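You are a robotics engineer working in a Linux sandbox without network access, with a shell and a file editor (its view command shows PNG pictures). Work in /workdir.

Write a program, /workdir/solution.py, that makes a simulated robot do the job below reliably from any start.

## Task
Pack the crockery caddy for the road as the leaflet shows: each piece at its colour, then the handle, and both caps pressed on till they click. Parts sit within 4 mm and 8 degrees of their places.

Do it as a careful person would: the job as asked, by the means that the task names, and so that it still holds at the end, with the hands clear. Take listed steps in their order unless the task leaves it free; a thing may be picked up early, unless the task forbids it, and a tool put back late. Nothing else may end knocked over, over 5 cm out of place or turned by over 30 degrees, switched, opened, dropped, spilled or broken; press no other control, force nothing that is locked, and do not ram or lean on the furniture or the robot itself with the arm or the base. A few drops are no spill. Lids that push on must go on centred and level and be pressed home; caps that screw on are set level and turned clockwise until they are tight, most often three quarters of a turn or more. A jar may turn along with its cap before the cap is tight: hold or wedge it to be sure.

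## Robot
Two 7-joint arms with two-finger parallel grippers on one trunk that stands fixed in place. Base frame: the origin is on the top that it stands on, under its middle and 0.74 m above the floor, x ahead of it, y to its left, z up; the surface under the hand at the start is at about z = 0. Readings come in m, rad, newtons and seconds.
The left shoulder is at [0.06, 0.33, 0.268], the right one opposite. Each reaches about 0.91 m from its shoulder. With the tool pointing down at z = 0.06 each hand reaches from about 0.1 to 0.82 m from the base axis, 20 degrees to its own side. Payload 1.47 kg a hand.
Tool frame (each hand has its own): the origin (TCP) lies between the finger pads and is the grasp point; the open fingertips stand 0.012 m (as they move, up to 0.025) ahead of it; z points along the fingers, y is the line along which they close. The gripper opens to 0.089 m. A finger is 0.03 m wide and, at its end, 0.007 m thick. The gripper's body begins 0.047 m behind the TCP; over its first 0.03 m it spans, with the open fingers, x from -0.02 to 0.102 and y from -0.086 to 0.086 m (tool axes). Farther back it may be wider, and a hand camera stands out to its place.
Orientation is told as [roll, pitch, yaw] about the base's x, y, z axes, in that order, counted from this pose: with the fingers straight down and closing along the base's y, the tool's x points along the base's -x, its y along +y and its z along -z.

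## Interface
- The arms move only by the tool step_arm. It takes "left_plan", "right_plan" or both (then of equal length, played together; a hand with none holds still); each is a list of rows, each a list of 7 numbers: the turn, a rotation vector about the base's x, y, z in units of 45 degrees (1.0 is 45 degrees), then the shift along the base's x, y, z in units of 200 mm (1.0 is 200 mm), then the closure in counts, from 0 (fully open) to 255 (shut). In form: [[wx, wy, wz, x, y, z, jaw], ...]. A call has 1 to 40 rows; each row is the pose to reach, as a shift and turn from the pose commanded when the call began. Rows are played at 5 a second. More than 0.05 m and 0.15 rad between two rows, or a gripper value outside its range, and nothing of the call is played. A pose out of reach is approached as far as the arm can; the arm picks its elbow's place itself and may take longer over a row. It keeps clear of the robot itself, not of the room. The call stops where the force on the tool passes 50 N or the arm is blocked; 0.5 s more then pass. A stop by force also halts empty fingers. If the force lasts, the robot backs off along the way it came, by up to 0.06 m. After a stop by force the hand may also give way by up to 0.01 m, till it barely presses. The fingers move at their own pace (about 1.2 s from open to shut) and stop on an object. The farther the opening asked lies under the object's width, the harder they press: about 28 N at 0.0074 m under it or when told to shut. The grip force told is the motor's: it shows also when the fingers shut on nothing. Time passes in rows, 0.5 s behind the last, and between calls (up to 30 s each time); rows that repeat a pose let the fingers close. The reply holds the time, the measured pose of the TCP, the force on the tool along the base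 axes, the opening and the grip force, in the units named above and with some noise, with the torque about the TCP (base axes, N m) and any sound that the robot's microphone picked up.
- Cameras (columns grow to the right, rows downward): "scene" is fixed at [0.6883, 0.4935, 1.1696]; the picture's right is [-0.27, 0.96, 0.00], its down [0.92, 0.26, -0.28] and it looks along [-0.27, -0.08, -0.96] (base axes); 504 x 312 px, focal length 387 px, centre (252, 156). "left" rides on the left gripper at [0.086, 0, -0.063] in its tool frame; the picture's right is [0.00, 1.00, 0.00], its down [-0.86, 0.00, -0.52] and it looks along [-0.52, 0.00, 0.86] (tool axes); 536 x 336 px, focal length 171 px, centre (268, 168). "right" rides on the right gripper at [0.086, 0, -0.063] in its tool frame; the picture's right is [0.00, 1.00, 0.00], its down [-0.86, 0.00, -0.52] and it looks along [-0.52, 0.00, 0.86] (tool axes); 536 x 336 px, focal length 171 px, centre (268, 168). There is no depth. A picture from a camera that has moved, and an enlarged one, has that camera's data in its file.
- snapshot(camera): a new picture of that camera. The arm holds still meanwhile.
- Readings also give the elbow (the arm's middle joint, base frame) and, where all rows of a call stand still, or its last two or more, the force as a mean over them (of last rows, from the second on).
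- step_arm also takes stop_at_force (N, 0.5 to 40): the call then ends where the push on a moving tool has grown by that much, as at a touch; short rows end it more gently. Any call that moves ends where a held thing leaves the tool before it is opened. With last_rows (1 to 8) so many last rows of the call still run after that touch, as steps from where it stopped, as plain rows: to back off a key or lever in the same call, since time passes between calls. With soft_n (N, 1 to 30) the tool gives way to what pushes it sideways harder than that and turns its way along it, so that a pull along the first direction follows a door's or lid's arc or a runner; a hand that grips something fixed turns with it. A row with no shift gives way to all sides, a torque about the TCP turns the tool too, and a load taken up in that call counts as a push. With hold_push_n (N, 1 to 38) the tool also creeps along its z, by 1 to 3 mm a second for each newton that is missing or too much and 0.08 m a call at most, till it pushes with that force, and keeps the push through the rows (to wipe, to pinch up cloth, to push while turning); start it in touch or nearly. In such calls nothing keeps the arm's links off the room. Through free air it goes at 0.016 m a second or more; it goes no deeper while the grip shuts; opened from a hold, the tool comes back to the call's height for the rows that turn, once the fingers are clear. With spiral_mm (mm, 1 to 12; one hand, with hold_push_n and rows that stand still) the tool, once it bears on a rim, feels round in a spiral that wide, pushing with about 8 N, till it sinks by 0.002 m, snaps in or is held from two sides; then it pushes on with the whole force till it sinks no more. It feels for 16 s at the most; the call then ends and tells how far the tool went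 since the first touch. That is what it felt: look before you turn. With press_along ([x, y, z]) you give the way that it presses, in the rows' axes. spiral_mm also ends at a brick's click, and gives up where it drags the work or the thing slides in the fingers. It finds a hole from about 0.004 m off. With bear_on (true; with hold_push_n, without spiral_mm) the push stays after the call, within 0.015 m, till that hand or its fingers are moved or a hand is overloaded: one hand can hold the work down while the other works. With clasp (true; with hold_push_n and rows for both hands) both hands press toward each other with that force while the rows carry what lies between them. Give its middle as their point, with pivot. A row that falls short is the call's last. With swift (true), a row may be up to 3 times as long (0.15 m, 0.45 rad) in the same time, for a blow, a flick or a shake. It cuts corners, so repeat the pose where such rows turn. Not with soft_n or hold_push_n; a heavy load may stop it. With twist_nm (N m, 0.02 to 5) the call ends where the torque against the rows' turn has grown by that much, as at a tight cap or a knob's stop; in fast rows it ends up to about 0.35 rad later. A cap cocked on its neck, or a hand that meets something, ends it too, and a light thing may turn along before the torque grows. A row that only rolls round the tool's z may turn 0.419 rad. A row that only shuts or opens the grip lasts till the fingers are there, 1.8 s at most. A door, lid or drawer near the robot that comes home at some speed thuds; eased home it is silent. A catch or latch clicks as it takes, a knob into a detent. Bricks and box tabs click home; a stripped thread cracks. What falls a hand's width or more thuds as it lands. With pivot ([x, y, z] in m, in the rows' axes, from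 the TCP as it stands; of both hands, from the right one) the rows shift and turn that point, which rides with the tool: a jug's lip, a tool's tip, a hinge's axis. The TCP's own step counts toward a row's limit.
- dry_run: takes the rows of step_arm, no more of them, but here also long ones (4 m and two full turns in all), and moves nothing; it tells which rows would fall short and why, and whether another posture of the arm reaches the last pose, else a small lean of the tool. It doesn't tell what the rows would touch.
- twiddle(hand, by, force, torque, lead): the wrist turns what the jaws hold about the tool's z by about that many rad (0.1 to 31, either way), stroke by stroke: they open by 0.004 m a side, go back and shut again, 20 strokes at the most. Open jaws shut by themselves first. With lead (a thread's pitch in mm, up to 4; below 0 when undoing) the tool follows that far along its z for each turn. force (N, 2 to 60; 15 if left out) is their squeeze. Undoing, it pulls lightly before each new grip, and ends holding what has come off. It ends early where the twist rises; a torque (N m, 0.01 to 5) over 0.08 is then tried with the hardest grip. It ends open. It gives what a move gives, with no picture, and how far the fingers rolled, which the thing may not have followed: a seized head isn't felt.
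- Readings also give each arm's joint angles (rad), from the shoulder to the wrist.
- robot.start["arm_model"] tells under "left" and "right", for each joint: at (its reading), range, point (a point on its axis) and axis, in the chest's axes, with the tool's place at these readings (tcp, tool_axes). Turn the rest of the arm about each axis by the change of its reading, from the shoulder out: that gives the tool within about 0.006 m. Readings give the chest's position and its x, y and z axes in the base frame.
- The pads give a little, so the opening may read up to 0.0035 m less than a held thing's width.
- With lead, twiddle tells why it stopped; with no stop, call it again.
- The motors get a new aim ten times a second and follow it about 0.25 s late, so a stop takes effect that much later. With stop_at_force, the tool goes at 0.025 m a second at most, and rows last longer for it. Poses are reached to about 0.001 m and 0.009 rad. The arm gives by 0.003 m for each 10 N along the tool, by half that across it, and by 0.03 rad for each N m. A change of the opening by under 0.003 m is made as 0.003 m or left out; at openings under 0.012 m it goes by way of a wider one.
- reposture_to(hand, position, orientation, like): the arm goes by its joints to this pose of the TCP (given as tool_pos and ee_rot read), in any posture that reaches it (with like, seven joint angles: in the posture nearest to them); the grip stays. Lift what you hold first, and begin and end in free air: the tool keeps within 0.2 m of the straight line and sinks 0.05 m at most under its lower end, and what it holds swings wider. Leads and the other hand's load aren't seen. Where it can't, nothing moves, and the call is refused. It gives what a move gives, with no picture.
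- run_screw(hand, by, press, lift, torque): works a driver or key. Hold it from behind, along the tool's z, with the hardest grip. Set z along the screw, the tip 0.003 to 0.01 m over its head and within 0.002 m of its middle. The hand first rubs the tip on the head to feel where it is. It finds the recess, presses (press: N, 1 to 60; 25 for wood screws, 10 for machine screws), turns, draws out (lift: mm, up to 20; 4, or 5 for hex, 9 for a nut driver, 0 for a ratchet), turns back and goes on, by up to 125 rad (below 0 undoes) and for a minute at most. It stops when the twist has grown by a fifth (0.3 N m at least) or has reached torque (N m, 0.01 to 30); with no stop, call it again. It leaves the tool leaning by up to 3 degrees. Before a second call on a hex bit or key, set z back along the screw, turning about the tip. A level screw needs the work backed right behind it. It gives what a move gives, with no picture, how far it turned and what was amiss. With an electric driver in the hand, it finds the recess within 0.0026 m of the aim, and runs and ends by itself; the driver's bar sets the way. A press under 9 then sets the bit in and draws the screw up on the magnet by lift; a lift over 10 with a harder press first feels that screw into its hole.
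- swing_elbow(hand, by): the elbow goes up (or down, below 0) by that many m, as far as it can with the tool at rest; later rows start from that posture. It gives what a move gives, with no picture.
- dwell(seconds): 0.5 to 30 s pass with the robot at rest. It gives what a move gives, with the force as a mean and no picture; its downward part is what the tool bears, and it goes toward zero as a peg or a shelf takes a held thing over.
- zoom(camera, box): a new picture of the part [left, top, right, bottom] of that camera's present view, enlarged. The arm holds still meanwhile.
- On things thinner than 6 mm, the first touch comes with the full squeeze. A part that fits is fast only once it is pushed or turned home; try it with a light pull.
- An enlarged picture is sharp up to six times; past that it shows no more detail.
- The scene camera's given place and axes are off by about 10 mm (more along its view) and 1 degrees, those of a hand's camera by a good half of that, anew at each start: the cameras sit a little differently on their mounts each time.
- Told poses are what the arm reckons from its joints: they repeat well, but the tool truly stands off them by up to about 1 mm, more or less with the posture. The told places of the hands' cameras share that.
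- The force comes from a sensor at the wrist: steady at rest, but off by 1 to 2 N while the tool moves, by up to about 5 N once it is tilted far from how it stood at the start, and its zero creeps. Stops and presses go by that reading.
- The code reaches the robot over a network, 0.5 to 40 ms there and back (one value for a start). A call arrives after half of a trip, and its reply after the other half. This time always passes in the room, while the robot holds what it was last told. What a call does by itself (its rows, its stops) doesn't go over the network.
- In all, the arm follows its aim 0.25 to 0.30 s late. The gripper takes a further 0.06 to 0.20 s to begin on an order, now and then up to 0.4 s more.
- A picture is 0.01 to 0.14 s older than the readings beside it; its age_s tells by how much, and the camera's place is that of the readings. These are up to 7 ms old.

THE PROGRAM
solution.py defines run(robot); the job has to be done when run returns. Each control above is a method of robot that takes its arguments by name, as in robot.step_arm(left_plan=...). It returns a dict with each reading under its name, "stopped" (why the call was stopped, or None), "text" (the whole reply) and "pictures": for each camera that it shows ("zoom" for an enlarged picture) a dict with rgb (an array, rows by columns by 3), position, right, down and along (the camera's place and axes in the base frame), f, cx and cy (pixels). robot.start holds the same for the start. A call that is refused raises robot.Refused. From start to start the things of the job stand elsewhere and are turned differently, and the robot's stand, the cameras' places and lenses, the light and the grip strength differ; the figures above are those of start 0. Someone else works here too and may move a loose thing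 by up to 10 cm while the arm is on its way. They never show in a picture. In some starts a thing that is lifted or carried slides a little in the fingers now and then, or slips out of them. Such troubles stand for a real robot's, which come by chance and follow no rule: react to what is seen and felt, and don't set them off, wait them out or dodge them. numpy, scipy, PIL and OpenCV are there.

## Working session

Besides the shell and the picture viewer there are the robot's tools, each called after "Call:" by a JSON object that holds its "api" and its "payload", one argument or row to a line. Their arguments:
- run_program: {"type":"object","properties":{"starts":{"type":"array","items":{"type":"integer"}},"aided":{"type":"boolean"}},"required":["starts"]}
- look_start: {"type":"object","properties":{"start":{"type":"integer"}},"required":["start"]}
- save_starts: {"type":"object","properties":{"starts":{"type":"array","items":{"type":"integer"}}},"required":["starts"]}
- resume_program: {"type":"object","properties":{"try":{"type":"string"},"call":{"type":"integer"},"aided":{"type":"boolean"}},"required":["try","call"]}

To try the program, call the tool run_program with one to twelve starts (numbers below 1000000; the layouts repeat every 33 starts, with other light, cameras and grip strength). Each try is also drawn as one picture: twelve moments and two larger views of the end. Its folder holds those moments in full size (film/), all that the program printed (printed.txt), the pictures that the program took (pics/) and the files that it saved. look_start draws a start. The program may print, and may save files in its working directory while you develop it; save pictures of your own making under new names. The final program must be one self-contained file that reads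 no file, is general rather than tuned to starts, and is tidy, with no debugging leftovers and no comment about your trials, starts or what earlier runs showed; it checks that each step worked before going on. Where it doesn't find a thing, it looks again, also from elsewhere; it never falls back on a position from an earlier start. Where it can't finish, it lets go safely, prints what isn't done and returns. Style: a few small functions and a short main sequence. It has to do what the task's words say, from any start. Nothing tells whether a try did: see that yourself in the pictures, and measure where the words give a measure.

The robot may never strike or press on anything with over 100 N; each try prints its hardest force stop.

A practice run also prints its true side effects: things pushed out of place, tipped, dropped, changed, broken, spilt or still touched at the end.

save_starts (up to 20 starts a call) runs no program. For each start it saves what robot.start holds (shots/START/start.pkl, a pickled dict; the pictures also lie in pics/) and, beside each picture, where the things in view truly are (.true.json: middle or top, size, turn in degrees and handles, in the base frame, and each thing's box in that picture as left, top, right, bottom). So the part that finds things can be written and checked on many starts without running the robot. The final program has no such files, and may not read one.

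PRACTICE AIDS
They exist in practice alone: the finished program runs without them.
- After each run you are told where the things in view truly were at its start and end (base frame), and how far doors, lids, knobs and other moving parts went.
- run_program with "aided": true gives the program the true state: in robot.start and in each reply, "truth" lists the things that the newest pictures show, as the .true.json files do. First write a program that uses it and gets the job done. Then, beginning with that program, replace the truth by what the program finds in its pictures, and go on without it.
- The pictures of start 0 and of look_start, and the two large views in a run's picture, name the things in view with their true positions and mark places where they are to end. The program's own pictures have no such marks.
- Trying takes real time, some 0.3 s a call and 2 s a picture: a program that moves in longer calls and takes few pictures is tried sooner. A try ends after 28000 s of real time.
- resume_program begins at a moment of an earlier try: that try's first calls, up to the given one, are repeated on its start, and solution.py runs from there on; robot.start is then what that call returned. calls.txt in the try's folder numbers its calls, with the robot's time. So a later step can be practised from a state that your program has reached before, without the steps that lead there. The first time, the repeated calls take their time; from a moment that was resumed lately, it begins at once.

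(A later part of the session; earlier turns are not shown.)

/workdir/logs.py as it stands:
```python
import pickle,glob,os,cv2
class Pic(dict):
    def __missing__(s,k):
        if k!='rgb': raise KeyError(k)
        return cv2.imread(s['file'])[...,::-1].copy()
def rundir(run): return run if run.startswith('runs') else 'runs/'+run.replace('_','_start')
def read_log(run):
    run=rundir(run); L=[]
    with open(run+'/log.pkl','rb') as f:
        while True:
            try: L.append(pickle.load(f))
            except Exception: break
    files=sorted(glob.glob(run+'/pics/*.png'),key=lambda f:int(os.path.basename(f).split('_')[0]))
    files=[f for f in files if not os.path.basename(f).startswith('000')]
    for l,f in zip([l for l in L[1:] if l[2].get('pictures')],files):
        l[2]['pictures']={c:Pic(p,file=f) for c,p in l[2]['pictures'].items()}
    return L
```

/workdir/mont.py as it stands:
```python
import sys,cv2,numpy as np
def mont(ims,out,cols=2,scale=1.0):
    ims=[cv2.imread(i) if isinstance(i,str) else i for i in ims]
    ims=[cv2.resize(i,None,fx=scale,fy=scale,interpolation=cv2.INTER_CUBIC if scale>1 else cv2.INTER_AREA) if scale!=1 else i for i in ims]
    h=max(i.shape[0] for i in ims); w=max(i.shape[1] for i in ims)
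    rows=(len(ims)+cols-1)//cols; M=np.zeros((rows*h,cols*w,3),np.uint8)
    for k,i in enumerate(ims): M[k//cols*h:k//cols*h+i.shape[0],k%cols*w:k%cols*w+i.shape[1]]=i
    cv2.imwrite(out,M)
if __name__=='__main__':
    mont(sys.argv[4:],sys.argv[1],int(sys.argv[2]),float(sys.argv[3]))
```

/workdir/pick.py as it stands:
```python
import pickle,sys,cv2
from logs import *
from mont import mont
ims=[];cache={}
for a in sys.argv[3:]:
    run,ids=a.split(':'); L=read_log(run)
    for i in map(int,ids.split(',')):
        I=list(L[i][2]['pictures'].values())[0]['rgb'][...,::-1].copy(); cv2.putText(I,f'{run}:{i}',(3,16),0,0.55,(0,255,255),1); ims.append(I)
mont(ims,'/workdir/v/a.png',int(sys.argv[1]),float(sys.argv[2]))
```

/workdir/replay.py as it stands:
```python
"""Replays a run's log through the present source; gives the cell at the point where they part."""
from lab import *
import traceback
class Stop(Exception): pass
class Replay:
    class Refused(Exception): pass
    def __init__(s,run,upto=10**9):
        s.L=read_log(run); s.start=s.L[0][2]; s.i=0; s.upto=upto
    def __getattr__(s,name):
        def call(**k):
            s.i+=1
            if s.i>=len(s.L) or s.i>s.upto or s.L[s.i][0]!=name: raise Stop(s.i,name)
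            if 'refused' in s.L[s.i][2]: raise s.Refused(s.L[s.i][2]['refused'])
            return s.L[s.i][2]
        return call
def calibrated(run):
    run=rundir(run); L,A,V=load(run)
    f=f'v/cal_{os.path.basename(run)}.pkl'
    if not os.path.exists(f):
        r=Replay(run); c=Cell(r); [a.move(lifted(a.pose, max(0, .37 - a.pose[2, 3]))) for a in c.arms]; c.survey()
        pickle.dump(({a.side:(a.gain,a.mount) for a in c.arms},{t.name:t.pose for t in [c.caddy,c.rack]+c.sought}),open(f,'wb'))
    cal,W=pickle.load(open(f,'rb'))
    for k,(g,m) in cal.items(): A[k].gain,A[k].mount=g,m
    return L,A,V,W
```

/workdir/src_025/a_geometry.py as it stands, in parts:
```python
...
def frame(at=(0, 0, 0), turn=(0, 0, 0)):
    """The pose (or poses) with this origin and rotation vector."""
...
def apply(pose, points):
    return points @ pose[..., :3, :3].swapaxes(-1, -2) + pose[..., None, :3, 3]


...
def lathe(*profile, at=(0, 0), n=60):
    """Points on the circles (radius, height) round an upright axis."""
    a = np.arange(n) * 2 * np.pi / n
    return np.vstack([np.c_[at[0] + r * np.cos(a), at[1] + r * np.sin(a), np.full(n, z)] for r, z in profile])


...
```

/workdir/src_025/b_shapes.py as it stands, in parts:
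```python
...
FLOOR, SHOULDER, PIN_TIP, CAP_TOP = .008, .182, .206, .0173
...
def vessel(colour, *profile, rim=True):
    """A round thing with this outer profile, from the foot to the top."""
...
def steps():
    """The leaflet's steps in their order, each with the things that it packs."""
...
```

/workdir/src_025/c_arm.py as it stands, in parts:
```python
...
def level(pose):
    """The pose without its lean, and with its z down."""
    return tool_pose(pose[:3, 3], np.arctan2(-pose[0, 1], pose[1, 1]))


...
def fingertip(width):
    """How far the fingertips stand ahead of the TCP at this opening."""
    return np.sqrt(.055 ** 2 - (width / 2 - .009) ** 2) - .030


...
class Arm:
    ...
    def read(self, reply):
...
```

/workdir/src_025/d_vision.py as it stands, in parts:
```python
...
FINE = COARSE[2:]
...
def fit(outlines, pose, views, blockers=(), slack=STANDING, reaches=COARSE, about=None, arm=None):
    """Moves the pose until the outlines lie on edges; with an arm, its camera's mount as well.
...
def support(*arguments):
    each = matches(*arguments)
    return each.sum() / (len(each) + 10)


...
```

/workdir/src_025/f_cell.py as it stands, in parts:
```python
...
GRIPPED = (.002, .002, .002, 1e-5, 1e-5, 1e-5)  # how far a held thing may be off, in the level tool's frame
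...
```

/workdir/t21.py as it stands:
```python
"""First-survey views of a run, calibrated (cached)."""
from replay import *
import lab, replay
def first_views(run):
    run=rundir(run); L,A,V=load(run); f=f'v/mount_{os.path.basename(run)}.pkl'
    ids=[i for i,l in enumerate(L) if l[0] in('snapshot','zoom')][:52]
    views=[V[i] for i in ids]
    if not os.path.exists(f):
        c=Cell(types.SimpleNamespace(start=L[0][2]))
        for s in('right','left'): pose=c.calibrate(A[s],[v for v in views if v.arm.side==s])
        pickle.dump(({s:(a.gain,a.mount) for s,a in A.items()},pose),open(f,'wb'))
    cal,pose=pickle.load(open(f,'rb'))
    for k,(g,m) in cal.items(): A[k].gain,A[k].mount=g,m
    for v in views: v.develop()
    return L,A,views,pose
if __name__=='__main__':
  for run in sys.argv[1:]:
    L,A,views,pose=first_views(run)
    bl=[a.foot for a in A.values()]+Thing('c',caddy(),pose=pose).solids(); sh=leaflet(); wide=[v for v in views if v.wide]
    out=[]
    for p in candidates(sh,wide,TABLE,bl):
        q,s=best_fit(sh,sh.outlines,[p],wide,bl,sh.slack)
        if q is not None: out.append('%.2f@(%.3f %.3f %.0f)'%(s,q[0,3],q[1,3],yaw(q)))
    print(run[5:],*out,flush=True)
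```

```bash
cd /workdir && sed -n 350,400p runs/025_start210/notes.txt | cut -c1-150; cat lab.py; cat track.py; cat t39.py
```

```text
1659 right cap 6.526 left tilt 0.000
1667   there right cap [-0.054 -0.541 -0.000] 0.855
1670   width 22.800 22.800 [-0.3 -1.0 -0.3]
1672   bias [-0.8 2.6 3.5] [-0.674 -0.025 0.003] 0.583
1672   low [34, 47, 47, 35, 35, 209, 250]
1686   hold [-1.0 -0.1 -1.8] 0.000 [0.350 0.443] [0.552 0.581] TAKEN
1686   hold [-0.3 -5.2 -4.9] 7.818 [0.552 0.581] [0.745 0.794] TAKEN
1686   low [251, 252]
1695   hold [-0.290 -0.020 0.015] 0.000 [0.657 0.701] [0.682 0.684] 
1695   hold [-0.324 0.030 0.037] 0.396 [0.657 0.701] [0.682 0.690] 
1698   down [0.6 -0.4 7.5] [-0.400 -0.900 0.400]
1700 press 5.121 right -9.740
1708   push [1.8 -0.5 7.0] [-0.100 -0.100 -0.100] False
1709   push [1.7 -0.3 6.2] [-0.100 -0.100 -0.100] False
1710   push [1.2 0.3 4.5] [0.000 -0.200 -0.200] False
1711   push [1.2 -0.1 3.3] [0.000 -0.300 -0.100] False
1712   push [1.3 0.3 1.2] [-0.100 -0.400 -0.200] False
1713   push [1.2 -0.2 0.3] [-0.100 -0.200 -0.100] False
1714   push [1.3 0.2 -1.9] [-0.100 -0.200 -0.200] False
1715   push [1.3 0.1 -3.1] [-0.100 -0.200 -0.300] False
1716   push [1.3 0.0 -4.9] [-0.100 -0.100 -0.100] False
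1717   push [1.3 0.2 -5.1] [-0.1 0.1 1.7] False
1718   push [1.3 0.2 -5.2] [-0.5 -1.4 3.9] False
1719   push [1.3 0.3 -5.2] [-1.0 -2.4 6.7] False
1720   push [1.3 0.2 -5.3] [-0.1 -0.1 7.2] False
1721   push [1.3 0.1 -5.3] [-0.6 -1.6 10.2] False
1722   push [1.3 0.1 -5.3] [-0.8 -2.2 11.6] False
1723   push [1.3 0.1 -5.4] [-1.2 -3.8 14.4] False
1724   push [1.2 0.0 -5.4] [-0.2 -0.7 14.7] False
1725   push [1.2 -0.1 -5.4] [-0.4 -1.4 16.5] False
1726   push [1.2 -0.2 -5.7] [-1.1 -3.2 19.7] False
1727   push [1.2 -0.2 -5.7] [-1.5 -4.1 21.4] False
1728 TROUBLE right cap it does not click
1810   there leaflet [-0.1 -3.3 0.0] 0.395
1810   there spoon stand [-0.509 0.067 0.004] 0.680
1810   there right cap [3.9 4.9 -0.0] 0.356
1810   there left cap [-0.333 -0.109 0.000] 0.697
1810   there red plate [-0.001 0.065 -0.407] 0.738
1810   there yellow plate [0.192 -0.361 -0.259] 0.741
1810   there green plate [0.038 -0.079 -0.115] 0.728
1810   there blue plate [0.124 0.184 -0.234] 0.690
1810 right cap 7.706 right tilt 0.000
1823   there right cap [2.9 4.4 0.0] 0.627
1826   width 26.100 22.800 [-0.200 -0.200 0.200]
1828   bias [0.1 0.7 2.3] [0.087 -0.000 -0.000] 0.661
1828   low [264, 264]
1837   hold [0.321 0.011 0.007] 0.000 [0.637 0.755] [0.675 0.748] 
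1837   hold [0.403 -0.236 -0.145] 1.636 [0.637 0.755] [0.712 0.759] 
1840   down [-0.2 -0.3 11.9] [-0.400 -0.500 0.400]
1841   ease [-0.1 -0.1 11.9] [-0.1 0.1 2.3]
1842   ease [-0.1 -0.1 11.9] [-0.3 -0.5 3.9]
import pickle,types,json,time,glob,sys,os
import numpy as np
def note(*a): print(*[np.round(x,4) if isinstance(x,(np.ndarray,float)) else x for x in a])
exec(''.join(open(f).read() for f in sorted(glob.glob('/workdir/src/[a-f]_*.py'))))
from mont import mont
np.set_printoptions(precision=4,suppress=True,linewidth=200)
def truth(s):
    T={}
    for c in ('scene','left','right'):
        for t in json.load(open(f'/workdir/shots/{s}/pics/000_{c}.true.json'))['things']: T[t['name'].replace('picnic ','')]=t
    return T
from logs import *
class Views(dict):
    def __init__(s,L,A): s.L,s.A=L,A
    def __missing__(s,i):
        l=s.L[i]; a=s.A[l[1]['camera']]; a.read(readings(s.L,i)); p=list(l[2]['pictures'].values())[0]
        v=View(p,a,l[0]=='snapshot'); v.id=i; v.rgb=p['rgb']; return v
def readings(L,i):
    while 'left_ee_rot' not in L[i][2]: i-=1
    return L[i][2]
def load(run):
    L=read_log(run); robot=types.SimpleNamespace(start=L[0][2])
    A={s:Arm(robot,s) for s in('left','right')}
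    return L,A,Views(L,A)
def draw(v,items,raw=False):
    I=(v.rgb if raw else np.nan_to_num(v.image,nan=90).clip(0,255).astype(np.uint8))[...,::-1].copy()
    for outl,pose in items:
        for X,_ in outl:
            uv,d=v.project(apply(pose,X))
            if d.min()>.01: cv2.polylines(I,[np.clip(cv2.convexHull(uv.astype(np.float32))*16,-1e6,1e6).astype(np.int32)],True,(255,0,255),1,cv2.LINE_AA,4)
    cv2.putText(I,str(getattr(v,'id','')),(3,16),0,.55,(0,255,255))
    return I
def yaw(T): return np.degrees(np.arctan2(T[1,0],T[0,0]))
import sys,numpy as np
from logs import *
L=read_log(sys.argv[1]); name=sys.argv[2]; last=None
for i,l in list(enumerate(L))[int(sys.argv[3]):int(sys.argv[4])]:
    r=l[2]
    if 'clock' not in r or 'refused' in r: continue
    t=[t for t in r.get('truth',[]) if t['name']==name]
    s=sys.argv[5] if len(sys.argv)>5 else 'left'
    print(i,l[0][:4],len(l[1].get(s+'_plan',[])),r['clock'],r[s+'_tool_pos'],np.round(r[s+'_ee_rot'],2),'w',r[s+'_width'],r[s+'_gripper_force'],*[(x['centre'],x.get('tilt')) for x in t],r.get('heard') or '',str(r['stopped'] or '')[:60])
from bench import *
k=int(sys.argv[1]); case=cases()[k]; c,t,views=scene(case); views=views(); T=case[4][t.name]; B=c.blockers(); wide=[v for v in views if v.wide]
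rests = np.vstack([lifted(t.shape.falls, height) for height in (0, .015, .03, .05, .09)]); core=t.shape.marks[0][0].mean(0, keepdims=True)
print(T['centre'],[apply(pose, core)[0] for pose in candidates(replace(t.shape, rests=rests), wide, c.table, B, 9)])
F=list(search_fallen(t.shape,views,B,c.table))
for p,s in F: print(s,p[:3,2],p[:3,3],len(matches(t.shape.outlines,p,wide,B)))
print('goal',support(t.shape.outlines,c.goal(t),wide,B))
p=F[-1][0]; ims=[]
for v in wide:
    ctr=apply(p,t.shape.middle); uv,d=v.project(ctr)
    if v.shows(ctr)>.5:
        r=int(.12*v.focal/d[0]); I=draw(v,[(t.shape.outlines,p)])
        ims.append(cv2.resize(cv2.getRectSubPix(I,(2*r,2*r),tuple(uv[0].tolist())),(260,260),interpolation=cv2.INTER_CUBIC))
mont(ims[:10],'v/a.png',5,1)
```

```bash
cd /workdir && cat > t45.py <<'E'
from replay import *
run='025_210'; L,A,V,W=calibrated(run)
cap=steps()[-1][0]
for i in range(1660,1700): 
    if 'clock' in L[i][2]:
        t=[t for t in L[i][2].get('truth',[]) if 'cap' in t['name']]
        print(i,L[i][0],L[i][2]['left_tool_pos'],L[i][2]['left_ee_rot'],[(x['name'],x['centre'],x.get('tilt')) for x in t])
E
OMP_NUM_THREADS=1 python t45.py | cut -c1-220; python pick.py 2 1.2 025_210:1666,1667,1671,1672
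```

```text
  there red plate [ 0.1984  0.1558 -0.2172] 0.5285
  there yellow plate [ 0.1965  0.1331 -0.4258] 0.6244
  there green plate [ 0.0122  0.5804 -0.4204] 0.473
  there blue plate [ 0.0619  0.8092 -0.2884] 0.5458
1660 reposture_to [0.3794, 0.494, 0.2597] [-0.002, -0.005, -1.525] []
1665 step_arm [0.3782, 0.4927, 0.0803] [0.0, 0.007, -1.525] []
1668 step_arm [0.3796, 0.4936, 0.0722] [0.005, 0.0, -1.525] []
1669 step_arm [0.3786, 0.493, 0.0295] [-0.004, -0.005, -1.534] []
1670 step_arm [0.3788, 0.4931, 0.0296] [-0.004, -0.005, -1.534] []
1673 step_arm [0.379, 0.4931, 0.0597] [-0.002, -0.005, -1.534] []
1674 step_arm [0.3784, 0.4939, 0.0646] [-0.004, -0.005, -1.534] []
1675 reposture_to [0.4598, 0.48, 0.0771] [-0.002, -0.005, -1.541] []
1676 reposture_to [0.5003, 0.4412, 0.0776] [-0.005, -0.001, -1.546] []
1677 reposture_to [0.5001, 0.2802, 0.0644] [-0.004, -0.005, -1.552] []
1678 reposture_to [0.48, 0.12, 0.0646] [-0.003, -0.004, -1.558] []
1679 reposture_to [0.3206, 0.16, 0.2394] [-0.003, -0.004, -1.571] []
1680 reposture_to [0.2561, 0.2166, 0.2797] [-0.005, -0.004, -1.579] []
1684 step_arm [0.2555, 0.2161, 0.2524] [-0.005, -0.004, -1.579] []
1687 step_arm [0.2554, 0.2162, 0.2825] [-0.003, -0.005, -1.576] []
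1688 step_arm [0.2554, 0.2163, 0.2874] [-0.003, -0.006, -1.578] []
1689 reposture_to [0.2574, 0.2166, 0.2871] [-0.024, 0.133, -1.581] []
1693 step_arm [0.2559, 0.2174, 0.258] [-0.021, 0.124, -1.59] []
1696 step_arm [0.2575, 0.2169, 0.2581] [-0.026, 0.131, -1.581] []
1697 step_arm [0.2575, 0.2169, 0.258] [-0.026, 0.131, -1.581] []
1698 step_arm [0.2575, 0.2165, 0.2363] [-0.026, 0.131, -1.581] []
1699 step_arm [0.2575, 0.2165, 0.2363] [-0.026, 0.131, -1.581] []
```

View /workdir/v/a.png

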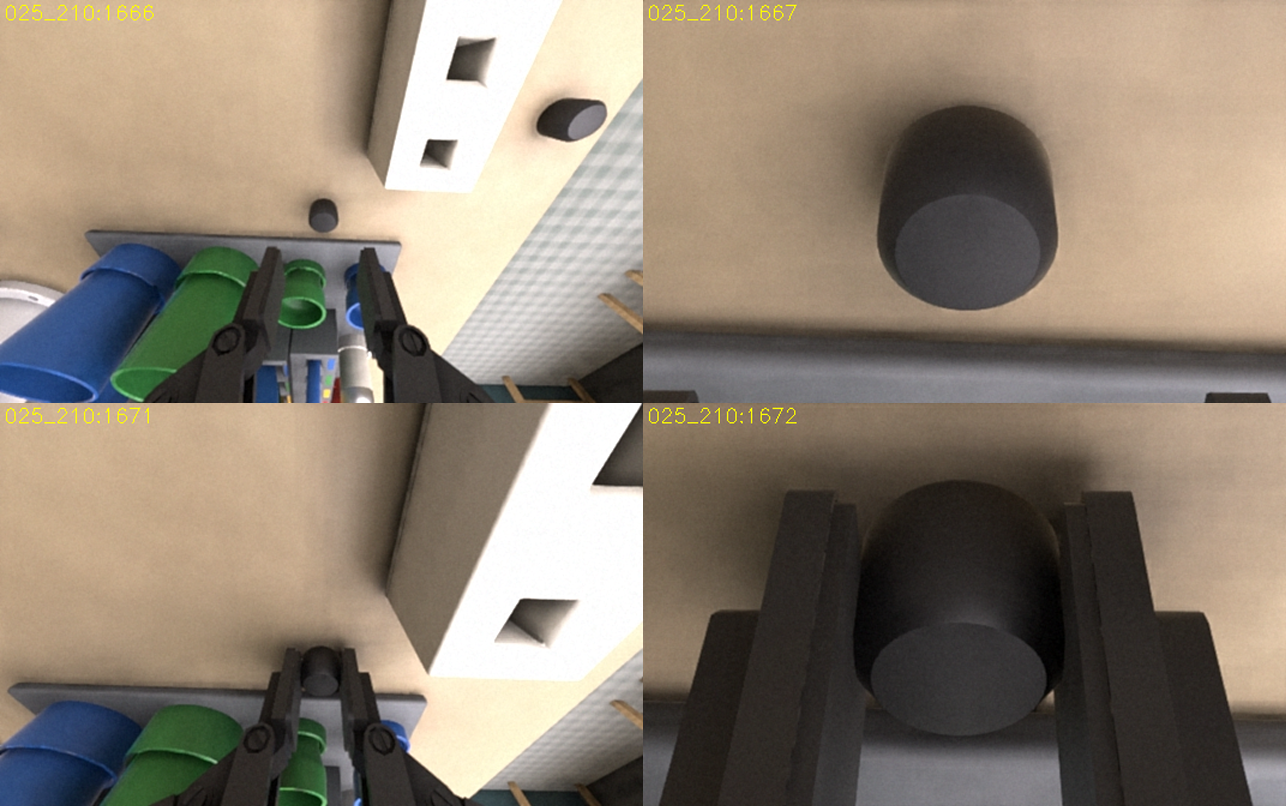

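```bash
cd /workdir && ls v/cal_* | wc -l && cat > t46.py <<'E'
from replay import *
import re
def shapes():
    a=steps()[-1][0].shape
    out={'old':a}
    for nm,col in [('any','any'),('white','white')]:
        out[nm]=replace(a,outlines=a.outlines+[(lathe((.0095,CAP_TOP)),col)])
    return out
S=shapes(); res={k:[] for k in S}
for f in sorted(glob.glob('v/cal_*.pkl')):
    run='runs/'+f[6:-4]
    if not os.path.exists(run+'/notes.txt') or int(run[5:8])<17: continue
    ids=[];c=0
    for line in open(run+'/notes.txt'):
        if re.match(r' *\d+ (right|left) cap \d',line): c=1
        elif c and ' bias ' in line: ids.append(int(line.split()[0])); c=0
    if not ids: continue
    L,A,V,W=calibrated(run)
    for i in ids[:2]:
        try: views=[V[i-1],V[i]]
        except Exception as e: continue
        tool=views[0].tool; p=apply(tool,np.array([[0,0,fingertip(.0228)-.006]]))[0]
        if p[2]>.05: continue
        pose=frame((p[0],p[1],0)); row=f'{run[5:]} {i} '
        for k,s in S.items():
            seen=fit(s.outlines,pose,views,[],GRIPPED,FINE,level(tool))
            d=level(tool)[:3,:3].T@(seen-pose)[:3,3]*1000
            sp=support(s.outlines,seen,views); res[k].append(np.r_[d,sp])
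            row+=f' | {k} {np.round(d,1)} {sp:.2f}'
        print(row)
for k,r in res.items(): r=np.array(r); print(k,r.mean(0),r.std(0),abs(r).max(0))
E
OMP_NUM_THREADS=1 python t46.py 2>&1 | tail -70 | cut -c1-170
```

```text
41
017_start1 769  | old [-0.6 -0.2 -0.7] 0.35 | any [-0.7 -0.1 -0.5] 0.41 | white [-0.7  0.5  0.1] 0.20
017_start1 834  | old [ 4.6  0.2 -4.3] 0.60 | any [ 5.6  0.2 -4.9] 0.59 | white [ 2.8  0.3 -2.7] 0.36
017_start18 805  | old [-1.1 -0.6  0.4] 0.82 | any [-1.3 -0.6  0.5] 0.79 | white [-1.1 -0.6  0.3] 0.50
017_start18 855  | old [-0.   0.3 -0. ] 0.68 | any [-0.3  0.4 -0. ] 0.79 | white [ 0.5  0.4 -0.6] 0.74
017_start2 860  | old [-1.5 -0.   0.7] 0.68 | any [-2.6 -0.3  1.6] 0.81 | white [-2.5 -0.3  1.3] 0.65
017_start2 927  | old [-0.6  0.6  0.3] 0.84 | any [-1.   0.5  0.5] 0.83 | white [-0.6  0.7  0.3] 0.67
025_start210 1672  | old [ 2.7 -0.7 -3.4] 0.59 | any [-1.  -1.   0.7] 0.62 | white [-1.  -1.   0.8] 0.62
old [ 0.4972 -0.0332 -0.9941  0.6516] [2.1006 0.4411 1.8513 0.1533] [4.6001 0.6934 4.2518 0.8425]
any [-0.1872 -0.108  -0.3201  0.6907] [2.4471 0.499  1.9765 0.146 ] [5.5625 0.9741 4.9417 0.8296]
white [-0.3713 -0.0022 -0.0754  0.5345] [1.538  0.5701 1.208  0.1802] [2.7912 0.9586 2.6788 0.743 ]
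```

```bash
cd /workdir && cat t26.py; ls v/cal_* | tr '\n' ' '; (OMP_NUM_THREADS=1 python t26.py runs/024_start{165,167,169,170,173,174,182} > /dev/null 2>&1 &  OMP_NUM_THREADS=1 python t26.py runs/025_start{199,201,202,205,209,212,216} >/dev/null 2>&1; wait); ls v/cal_* | wc -l
```

```text
"""First survey's findings for each run, with the present code; saved as v/first_*.pkl."""
from t21 import *
for run in sys.argv[1:]:
    L,A,views,pose=first_views(run); c=Cell(types.SimpleNamespace(start=L[0][2])); c.caddy.pose=pose; c.table=table_extent(views); S={}
    T={}
    for l in L[:90]:
        for t in l[2].get('truth',[]): T[t['name'].replace('picnic ','')]=t
    for t in c.sought:
        p,S[t.name]=search(t.shape,views,c.blockers(),c.table); t.pose=p if S[t.name]>FOUND else None
    import lab; lab.note=lambda *a:None
    plates=np.array([t.pose for t in c.plates if c.is_there(t,views)])
    c.rack.pose=frame(plates[:, :3, 3].mean(0) * (1, 1, 0), (0, 0, np.arctan2(*plates[0, 1::-1, 0])))
    pickle.dump(({t.name:t.pose for t in [c.caddy,c.rack]+c.sought},c.table,S),open(f'v/first_{os.path.basename(rundir(run))}.pkl','wb'))
    bad=[t.name+' %.0f'%(1000*norm(apply(t.pose,t.shape.middle)[0,:2]-T[t.name]['centre'][:2])) for t in c.sought if t.name in T and t.pose is not None and norm(apply(t.pose,t.shape.middle)[0,:2]-T[t.name]['centre'][:2])>.005]
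    print(run[5:].replace('start',''),' '.join('%s %.2f'%(n,s) for n,s in sorted(S.items(),key=lambda x:x[1])[:3]),'BAD' if bad else '',*bad,flush=True)
v/cal_007_start1.pkl v/cal_009_start1.pkl v/cal_010_start10.pkl v/cal_010_start11.pkl v/cal_010_start2.pkl v/cal_010_start3.pkl v/cal_010_start4.pkl v/cal_010_start5.pkl v/cal_010_start6.pkl v/cal_010_start7.pkl v/cal_010_start9.pkl v/cal_011_start10.pkl v/cal_011_start11.pkl v/cal_011_start4.pkl v/cal_011_start5.pkl v/cal_011_start6.pkl v/cal_011_start7.pkl v/cal_011_start9.pkl v/cal_012_start0.pkl v/cal_012_start11.pkl v/cal_012_start12.pkl v/cal_012_start13.pkl v/cal_012_start3.pkl v/cal_012_start4.pkl v/cal_012_start5.pkl v/cal_012_start9.pkl v/cal_013_start11.pkl v/cal_013_start14.pkl v/cal_013_start15.pkl v/cal_013_start16.pkl v/cal_013_start17.pkl v/cal_013_start3.pkl v/cal_013_start4.pkl v/cal_013_start9.pkl v/cal_017_start1.pkl v/cal_017_start18.pkl v/cal_017_start19.pkl v/cal_017_start2.pkl v/cal_017_start6.pkl v/cal_021_start73.pkl v/cal_025_start210.pkl 41
```

```bash
cd /workdir && cat > t47.py <<'E'
from replay import *
import lab; lab.note=lambda *a:None
for r in sys.argv[1:]:
    try: calibrated(r)
    except Exception as e: print(r,repr(e))
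E
(OMP_NUM_THREADS=1 timeout 560 python t47.py runs/024_start{165,167,169,170,173,174,182} 2>&1 | grep -v there &  OMP_NUM_THREADS=1 timeout 560 python t47.py runs/025_start{199,201,202,205,209,212,216} 2>&1 | grep -v there; wait); ls v/cal_* | wc -l
```

```text
55
```

```bash
cd /workdir && sed -i 's/int(run\[5:8\])<17/int(run[5:8])<24/' t46.py && OMP_NUM_THREADS=1 python t46.py 2>&1 | tail -70 | cut -c1-170
```

```text
024_start165 1480  | old [-0.2  0.6  0.2] 0.82 | any [-0.4  0.8  0.2] 0.84 | white [ 0.4  1.  -0.3] 0.56
024_start165 1544  | old [0.6 0.9 0.3] 0.82 | any [0.2 1.  0.4] 0.84 | white [ 0.8  1.1 -0. ] 0.62
024_start167 832  | old [-1.4  0.5  0.7] 0.56 | any [-3.   0.4  1.9] 0.75 | white [-2.5  0.5  1.3] 0.56
024_start167 893  | old [-0.1  0.2 -0.4] 0.80 | any [-0.4  0.2 -0.4] 0.79 | white [-0.1  0.3 -0.6] 0.54
024_start169 942  | old [-1.   0.6  0.4] 0.80 | any [-1.3  0.7  0.6] 0.83 | white [-1.   0.7  0.3] 0.58
024_start169 999  | old [ 0.2  0.1 -0.5] 0.83 | any [ 0.1  0.  -0.5] 0.81 | white [ 0.3 -0.  -0.6] 0.53
024_start170 870  | old [-1.1  0.6  1.1] 0.83 | any [-1.7  0.6  1.7] 0.83 | white [-1.8  0.6  1.8] 0.64
024_start170 937  | old [-0.2 -0.6 -0.1] 0.81 | any [-0.5 -0.6  0. ] 0.80 | white [-0.2 -0.6 -0.1] 0.51
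024_start173 1090  | old [-1.4 -0.9  0.5] 0.79 | any [-1.6 -0.9  0.5] 0.77 | white [-1.4 -0.9  0.4] 0.51
024_start173 1149  | old [-1.3 -1.   0.5] 0.79 | any [-1.5 -1.1  0.5] 0.77 | white [-1.3 -1.2  0.5] 0.50
024_start174 909  | old [-1.5  0.5  1.7] 0.83 | any [-2.2  0.5  2.4] 0.85 | white [-2.3  0.6  2.4] 0.67
024_start174 970  | old [-0.2  0.1  0.4] 0.78 | any [-0.4  0.1  0.4] 0.75 | white [-0.2  0.2  0.3] 0.46
024_start182 857  | old [-0.3  0.1  0.4] 0.51 | any [-3.   0.1  2.6] 0.69 | white [-0.9  0.2  1. ] 0.47
024_start182 915  | old [-0.1 -0.4 -0.1] 0.81 | any [-0.5 -0.4  0.1] 0.80 | white [ 0.  -0.5 -0.3] 0.62
025_start202 1137  | old [-0.3  0.4  0.2] 0.80 | any [-0.4  0.4  0.2] 0.74 | white [-0.3  0.5  0.1] 0.46
025_start202 1191  | old [ 0.7 -0.1 -0.2] 0.80 | any [ 0.6 -0.2 -0.2] 0.77 | white [ 0.7 -0.1 -0.2] 0.46
025_start205 1545  | old [-0.8  0.1  0.4] 0.82 | any [-1.   0.1  0.5] 0.83 | white [-0.6  0.   0.2] 0.66
025_start205 1603  | old [-0.1  0.3  0.5] 0.82 | any [-0.4  0.3  0.6] 0.80 | white [-0.1  0.3  0.4] 0.61
025_start209 1257  | old [-0.9 -0.7  0.8] 0.78 | any [-1.3 -0.7  1. ] 0.83 | white [-1.1 -0.8  0.8] 0.59
025_start209 1329  | old [0.1 0.4 0.3] 0.79 | any [-0.3  0.5  0.4] 0.81 | white [ 0.7  0.8 -0.4] 0.53
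025_start210 1672  | old [ 2.7 -0.7 -3.4] 0.59 | any [-1.  -1.   0.7] 0.62 | white [-1.  -1.   0.8] 0.62
025_start212 1011  | old [0.2 1.1 0. ] 0.81 | any [0.  1.1 0.1] 0.82 | white [ 0.2  1.3 -0. ] 0.68
025_start212 1061  | old [ 0.5  1.1 -0.5] 0.83 | any [ 0.3  1.1 -0.5] 0.84 | white [ 0.8  1.2 -0.8] 0.72
025_start216 1261  | old [-0.6 -0.6  0.1] 0.69 | any [-1.6 -0.7  0.6] 0.77 | white [-0.8 -0.8 -0.4] 0.53
025_start216 1312  | old [-0.5 -0.7  0.1] 0.72 | any [-0.7 -0.7  0.2] 0.63 | white [ 1.2 -0.9 -1.6] 0.44
old [-0.2783  0.0796  0.1319  0.7695] [0.8638 0.6103 0.8679 0.0858] [2.7044 1.1253 3.4188 0.8293]
any [-0.8753  0.0743  0.5662  0.783 ] [0.9259 0.6635 0.7885 0.0597] [2.969  1.1324 2.5783 0.8533]
white [-0.41    0.0955  0.1999  0.5627] [0.9591 0.7348 0.8291 0.076 ] [2.4597 1.2646 2.3988 0.7187]
```

```bash
cd /workdir && python - <<'E'
s=open('t46.py').read()
s=s.replace("""    for nm,col in [('any','any'),('white','white')]:
        out[nm]=replace(a,outlines=a.outlines+[(lathe((.0095,CAP_TOP)),col)])""","""    for r in (.0089,.0091,.0093):
        b=vessel("black", (.0114, 0), (.0114, .015), (r, CAP_TOP), rim=False)
        out[r]=replace(b,outlines=b.outlines+[(lathe((r,CAP_TOP)),'any')])""")
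open('t46.py','w').write(s)
E
OMP_NUM_THREADS=1 python t46.py 2>&1 | tail -70 | cut -c1-190
```

```text
024_start165 1480  | old [-0.2  0.6  0.2] 0.82 | 0.0089 [ 0.8  0.5 -0.7] 0.88 | 0.0091 [ 0.3  0.7 -0.3] 0.88 | 0.0093 [-0.1  0.8 -0. ] 0.86
024_start165 1544  | old [0.6 0.9 0.3] 0.82 | 0.0089 [ 1.5  0.7 -0.6] 0.88 | 0.0091 [ 1.   0.8 -0.2] 0.88 | 0.0093 [0.5 0.9 0.1] 0.87
024_start167 832  | old [-1.4  0.5  0.7] 0.56 | 0.0089 [-0.1  0.4 -0.7] 0.76 | 0.0091 [-1.   0.5  0.1] 0.79 | 0.0093 [-2.   0.5  1. ] 0.79
024_start167 893  | old [-0.1  0.2 -0.4] 0.80 | 0.0089 [ 0.9  0.2 -1.4] 0.84 | 0.0091 [ 0.3  0.2 -1. ] 0.82 | 0.0093 [-0.1  0.2 -0.6] 0.83
024_start169 942  | old [-1.   0.6  0.4] 0.80 | 0.0089 [ 0.1  0.5 -1.1] 0.86 | 0.0091 [-0.5  0.6 -0.4] 0.87 | 0.0093 [-1.   0.6  0.1] 0.84
024_start169 999  | old [ 0.2  0.1 -0.5] 0.83 | 0.0089 [ 1.2  0.1 -1.6] 0.86 | 0.0091 [ 0.6  0.1 -1.1] 0.86 | 0.0093 [ 0.3  0.1 -0.8] 0.84
024_start170 870  | old [-1.1  0.6  1.1] 0.83 | 0.0089 [-0.3  0.5 -0.2] 0.81 | 0.0091 [-0.8  0.6  0.4] 0.84 | 0.0093 [-1.3  0.6  1.1] 0.84
024_start170 937  | old [-0.2 -0.6 -0.1] 0.81 | 0.0089 [ 0.9 -0.5 -1.1] 0.86 | 0.0091 [ 0.3 -0.6 -0.7] 0.86 | 0.0093 [-0.2 -0.6 -0.3] 0.84
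024_start173 1090  | old [-1.4 -0.9  0.5] 0.79 | 0.0089 [-0.3 -0.8 -0.5] 0.80 | 0.0091 [-0.9 -0.8 -0.1] 0.80 | 0.0093 [-1.3 -0.9  0.3] 0.81
024_start173 1149  | old [-1.3 -1.   0.5] 0.79 | 0.0089 [-0.2 -1.  -0.5] 0.83 | 0.0091 [-0.9 -1.  -0.1] 0.82 | 0.0093 [-1.3 -1.1  0.3] 0.80
024_start174 909  | old [-1.5  0.5  1.7] 0.83 | 0.0089 [-0.6  0.3  0.2] 0.84 | 0.0091 [-1.2  0.4  0.9] 0.88 | 0.0093 [-1.8  0.5  1.7] 0.87
024_start174 970  | old [-0.2  0.1  0.4] 0.78 | 0.0089 [ 0.8  0.  -0.6] 0.79 | 0.0091 [ 0.2  0.1 -0.2] 0.81 | 0.0093 [-0.1  0.1  0.1] 0.78
024_start182 857  | old [-0.3  0.1  0.4] 0.51 | 0.0089 [ 0.4 -0.1 -0.7] 0.69 | 0.0091 [-0.7 -0.   0.4] 0.72 | 0.0093 [-1.7  0.   1.4] 0.72
024_start182 915  | old [-0.1 -0.4 -0.1] 0.81 | 0.0089 [ 0.9 -0.4 -1.1] 0.85 | 0.0091 [ 0.3 -0.4 -0.7] 0.86 | 0.0093 [-0.2 -0.4 -0.2] 0.83
025_start202 1137  | old [-0.3  0.4  0.2] 0.80 | 0.0089 [ 0.6  0.4 -1. ] 0.76 | 0.0091 [ 0.2  0.4 -0.5] 0.76 | 0.0093 [-0.2  0.4 -0.1] 0.76
025_start202 1191  | old [ 0.7 -0.1 -0.2] 0.80 | 0.0089 [ 1.6 -0.1 -1. ] 0.83 | 0.0091 [ 1.2 -0.1 -0.7] 0.82 | 0.0093 [ 0.8 -0.1 -0.4] 0.80
025_start205 1545  | old [-0.8  0.1  0.4] 0.82 | 0.0089 [ 0.3  0.1 -0.6] 0.85 | 0.0091 [-0.3  0.1 -0.2] 0.84 | 0.0093 [-0.8  0.1  0.2] 0.83
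025_start205 1603  | old [-0.1  0.3  0.5] 0.82 | 0.0089 [ 1.   0.3 -0.5] 0.81 | 0.0091 [ 0.4  0.3 -0.1] 0.85 | 0.0093 [-0.1  0.3  0.3] 0.83
025_start209 1257  | old [-0.9 -0.7  0.8] 0.78 | 0.0089 [ 0.2 -0.7 -0.2] 0.86 | 0.0091 [-0.4 -0.7  0.3] 0.87 | 0.0093 [-1.  -0.7  0.7] 0.86
025_start209 1329  | old [0.1 0.4 0.3] 0.79 | 0.0089 [ 1.1  0.3 -0.6] 0.85 | 0.0091 [ 0.5  0.3 -0.2] 0.85 | 0.0093 [0.  0.4 0.1] 0.83
025_start210 1672  | old [ 2.7 -0.7 -3.4] 0.59 | 0.0089 [ 0.2 -0.6 -0.4] 0.64 | 0.0091 [-0.3 -0.7  0.1] 0.66 | 0.0093 [-0.8 -0.8  0.5] 0.64
025_start212 1011  | old [0.2 1.1 0. ] 0.81 | 0.0089 [ 1.2  1.1 -1.3] 0.83 | 0.0091 [ 0.7  1.1 -0.7] 0.84 | 0.0093 [ 0.3  1.1 -0.3] 0.85
025_start212 1061  | old [ 0.5  1.1 -0.5] 0.83 | 0.0089 [ 1.5  1.1 -1.4] 0.87 | 0.0091 [ 0.9  1.1 -1. ] 0.88 | 0.0093 [ 0.5  1.1 -0.7] 0.87
025_start216 1261  | old [-0.6 -0.6  0.1] 0.69 | 0.0089 [ 0.5 -0.6 -1. ] 0.80 | 0.0091 [-0.6 -0.6 -0.3] 0.82 | 0.0093 [-1.2 -0.7  0.2] 0.80
025_start216 1312  | old [-0.5 -0.7  0.1] 0.72 | 0.0089 [ 0.6 -0.7 -1. ] 0.66 | 0.0091 [ 0.1 -0.7 -0.6] 0.64 | 0.0093 [-0.2 -0.7 -0.3] 0.60
old [-0.2783  0.0796  0.1319  0.7695] [0.8638 0.6103 0.8679 0.0858] [2.7044 1.1253 3.4188 0.8293]
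0.0089 [ 0.5988  0.0532 -0.7748  0.8128] [0.6078 0.5597 0.4186 0.0646] [1.6427 1.129  1.5707 0.8827]
0.0091 [-0.0225  0.0668 -0.2748  0.8211] [0.6482 0.5922 0.4737 0.0631] [1.1572 1.1263 1.1015 0.8842]
0.0093 [-0.508   0.0745  0.175   0.8071] [0.7706 0.6342 0.6156 0.0657] [1.9553 1.1441 1.735  0.8734]
```

```bash
cd /workdir && cat bench.py | head -60; grep -n "salt" runs/02[2-5]*/notes.txt | grep "fallen\|DROP\|TROUBLE" | cut -c1-140 | sed 's/runs\///;s/_start/_/;s/\/notes.txt:[0-9]*://' | head -70
```

```text
"""Benchmark of fallen things: every distinct fallen pose that a survey had to find."""
from t21 import *
import re, lab; lab.note=lambda *a:None
def cases():
    if os.path.exists('v/bench.pkl'): return pickle.load(open('v/bench.pkl','rb'))
    out=[]
    for d in sorted(glob.glob('runs/02[1-9]_start*')+glob.glob('runs/01[89]_start*')):
        if not os.path.exists(f'v/first_{os.path.basename(d)}.pkl'): continue
        L=read_log(d); seen=[]
        for l in open(d+'/notes.txt'):
            m=re.match(r' *(\d+)   search (.*?) (\[|None)',l)
            if not m or int(m[1])<100 or 'plate' in m[2]: continue
            i,n=int(m[1]),m[2]; ids=[j for j in range(i+1) if L[j][0] in('snapshot','zoom')][-52:]
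            T={}
            for j in range(i+1):
                for t in L[j][2].get('truth',[]): T[t['name'].replace('picnic ','')]=t
            if n not in T or T[n].get('tilt',0)<12 or T[n]['centre'][2]<-.05: continue
            if any(a==n and norm(np.subtract(c,T[n]['centre']))<.004 for a,c in seen): continue
            seen.append((n,T[n]['centre'])); out.append((d,i,n,ids,T))
    pickle.dump(out,open('v/bench.pkl','wb')); return out
_c={}
def scene(case,cls=Cell):
    d,i,n,ids,T=case
    if d not in _c:
        _c.clear(); L,A,V=load(d); cal,_=pickle.load(open(f'v/mount_{os.path.basename(d)}.pkl','rb'))
        for k,(g,m) in cal.items(): A[k].gain,A[k].mount=g,m
        _c[d]=L,A,V
    L,A,V=_c[d]; W,table,_=pickle.load(open(f'v/first_{os.path.basename(d)}.pkl','rb'))
    c=cls(types.SimpleNamespace(start=L[0][2])); c.table=table
    for a in c.arms: a.joints=a.parked
    for t in [c.caddy,c.rack]+c.sought: t.pose=W[t.name]
    for t in c.parts:
        if t.name==n: target=t; t.pose=None
        elif t.name in T:
            at=np.array(T[t.name]['centre'])
            if norm(apply(c.goal(t),t.shape.middle)[0]-at)<.012: t.pose,t.packed=c.goal(t),True
            elif T[t.name].get('tilt',0)>8 and t not in c.plates: t.pose=None
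            elif norm(t.middle-at)>.012: t.pose=frame((at-t.middle)*(1,1,0))@t.pose
    return c,target,(lambda:[V[j] for j in ids])
if __name__=='__main__':
    C=cases(); print(len(C),'cases'); res={}
    part,of=int(sys.argv[1]),int(sys.argv[2])
    for k,case in enumerate(C):
        if (k*of)//len(C)!=part or len(sys.argv)>3 and str(k) not in sys.argv[3:]: continue
        c,t,views=scene(case); views=views(); t0=time.process_time(); T=case[4][t.name]
        pose,score=search(t.shape,views,c.blockers(),c.table); kind='up'
        for kd,f in zip(('lie','free'),search_fallen(t.shape,views,c.blockers(),c.table)):
            if f[1]>score+.08: (pose,score),kind=f,kd
        res[k]=pose if score>FOUND else None; pickle.dump(res[k],open(f'v/pose{k}.pkl','wb'))
        e=1000*norm(apply(pose,t.shape.middle)[0]-T['centre']) if pose is not None else 999; a=np.degrees(np.arccos(pose[2,2]))-T['tilt'] if pose is not None else 99
        print(k,case[0][5:].replace('start',''),t.name,'t%d z%d'%(T['tilt'],1000*T['centre'][2]),kind,'%.2f'%score,'e%.0f a%.0f'%(e,a),'%.0fs'%(time.process_time()-t0),'BAD'*int(e>6 or abs(a)>6 or score<FOUND),flush=True)
    if len(sys.argv)==3: pickle.dump(res,open(f'v/bench_res{part}.pkl','wb'))
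022_1131022 DROP salt pot [439.7 319.4 200.9] 148.185
022_1131024 TROUBLE salt pot test drop
023_1321872 DROP salt pot [349.2 -100.2 88.2] 34.163
023_1321874 TROUBLE salt pot test drop
023_1321960   fallen salt pot 0.647 0.310 [0.486 0.874 -0.000 0.393 0.574 0.017]
023_1321960   fallen salt pot 0.647 0.359 [-0.214 -0.939 0.268 0.436 0.682 0.034]
023_1351595 TROUBLE salt pot it slipped out of the fingers
023_1351679   fallen salt pot 0.668 0.353 [-0.488 -0.872 -0.019 0.461 0.589 0.018]
023_1351679   fallen salt pot 0.668 0.329 [-0.0 1.0 -0.0 0.4 0.6 0.0]
023_1431490 DROP salt pot [432.8 297.7 237.1] 181.416
023_1431492 TROUBLE salt pot test drop
023_1431578   fallen salt pot 0.262 0.418 [-0.374 0.927 0.002 0.494 0.337 0.017]
023_1431578   fallen salt pot 0.418 0.428 [-0.418 0.893 0.166 0.496 0.338 0.011]
023_1431697 TROUBLE salt pot no room
023_1431874 TROUBLE salt pot no room
023_1501302 DROP salt pot [400.3 499.6 105.1] 52.064
023_1501304 TROUBLE salt pot test drop
023_1501390   fallen salt pot 0.313 0.394 [-1.0 0.1 -0.0 0.5 0.5 0.0]
023_1501390   fallen salt pot 0.394 0.376 [0.603 0.093 -0.792 0.412 0.505 0.056]
023_1501390 TROUBLE salt pot no room
023_1501472 TROUBLE salt pot no room
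023_1511964 DROP salt pot [427.1 301.2 203.5] 150.819
023_1511966 TROUBLE salt pot test drop
023_1512053   fallen salt pot 0.372 0.419 [-0.0 1.0 0.0 0.5 0.3 0.0]
023_1512053   fallen salt pot 0.372 0.458 [0.0 1.0 -0.0 0.5 0.3 0.0]
023_1512053 TROUBLE salt pot no room
023_1512134 TROUBLE salt pot no room
024_1651063 TROUBLE salt pot it slipped out of the fingers
024_1651147   fallen salt pot 0.356 0.548 [1.0 0.0 0.0 0.3 0.6 0.0]
024_1651147   fallen salt pot 0.548 0.359 [0.893 0.314 -0.323 0.349 0.554 0.032]
024_1651260   fallen salt pot 0.297 0.594 [1.0 -0.0 0.0 0.2 0.6 0.0]
024_1651260   fallen salt pot 0.594 0.597 [1.0 -0.0 0.0 0.2 0.6 0.0]
024_1651375   fallen salt pot 0.671 0.248 [0.556 0.831 0.000 0.393 0.575 0.017]
024_1651375   fallen salt pot 0.671 0.387 [0.161 -0.021 -0.987 0.252 0.557 0.105]
024_169 751 TROUBLE salt pot it slipped out of the fingers
024_169 837   fallen salt pot 0.561 0.285 [-0.694 -0.720 0.000 0.368 0.573 0.017]
024_169 837   fallen salt pot 0.561 0.549 [0.0 -0.0 1.0 0.3 0.5 0.0]
025_199 942 DROP salt pot [257.6 706.1 87.7] 34.797
025_199 944 TROUBLE salt pot test drop
025_1991030   fallen salt pot 0.267 0.461 [0.0 1.0 0.0 0.3 0.7 0.0]
025_1991030   fallen salt pot 0.461 0.442 [0.0 -1.0 0.0 0.2 0.8 0.0]
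025_1991146   fallen salt pot 0.321 0.277 [-0.397 0.918 0.000 0.041 -0.002 0.017]
025_1991146   fallen salt pot 0.321 0.435 [0.128 -0.273 0.953 0.256 0.570 0.006]
025_1991260   fallen salt pot 0.419 0.292 [-0.1 -1.0 0.0 0.0 0.0 0.0]
025_1991260   fallen salt pot 0.419 0.476 [0.0 -0.0 1.0 0.2 0.5 0.0]
025_1991588 TROUBLE salt pot it does not go into its place
025_1992065 TROUBLE salt pot it does not go into its place
025_1992542 TROUBLE salt pot it does not go into its place
025_202 942 DROP salt pot [359.5 479.5 100.6] 48.036
025_202 944 TROUBLE salt pot test drop
025_2021031   fallen salt pot 0.593 0.357 [-0.222 0.975 -0.008 0.396 0.237 0.017]
025_2021031   fallen salt pot 0.593 0.569 [0.0 0.0 1.0 0.3 0.5 0.0]
025_2051345 TROUBLE salt pot it slipped out of the fingers
025_2051430   fallen salt pot 0.644 0.284 [-0.618 -0.786 0.000 0.451 0.658 0.017]
025_2051430   fallen salt pot 0.644 0.370 [-0.0 1.0 -0.1 0.4 0.6 0.0]
025_2101252 DROP salt pot [479.8 459.8 101.9] 43.660
025_2101254 TROUBLE salt pot test drop
025_2101339   fallen salt pot 0.334 0.425 [0.943 0.333 0.000 0.423 0.511 0.017]
025_2101339   fallen salt pot 0.425 0.400 [-0.946 -0.325 0.000 0.468 0.527 0.017]
025_2101451   fallen salt pot 0.344 0.576 [1.0 -0.0 0.0 0.2 0.6 0.0]
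025_2101451   fallen salt pot 0.576 0.590 [1.0 -0.0 0.0 0.2 0.6 0.0]
025_2101570   fallen salt pot 0.639 0.321 [0.0 -1.0 0.0 0.4 0.6 0.0]
025_2101570   fallen salt pot 0.639 0.644 [-0.0 0.0 1.0 0.5 0.0 0.0]
025_212 848 DROP salt pot [453.2 379.7 153.3] 100.372
025_212 850 TROUBLE salt pot test drop
```

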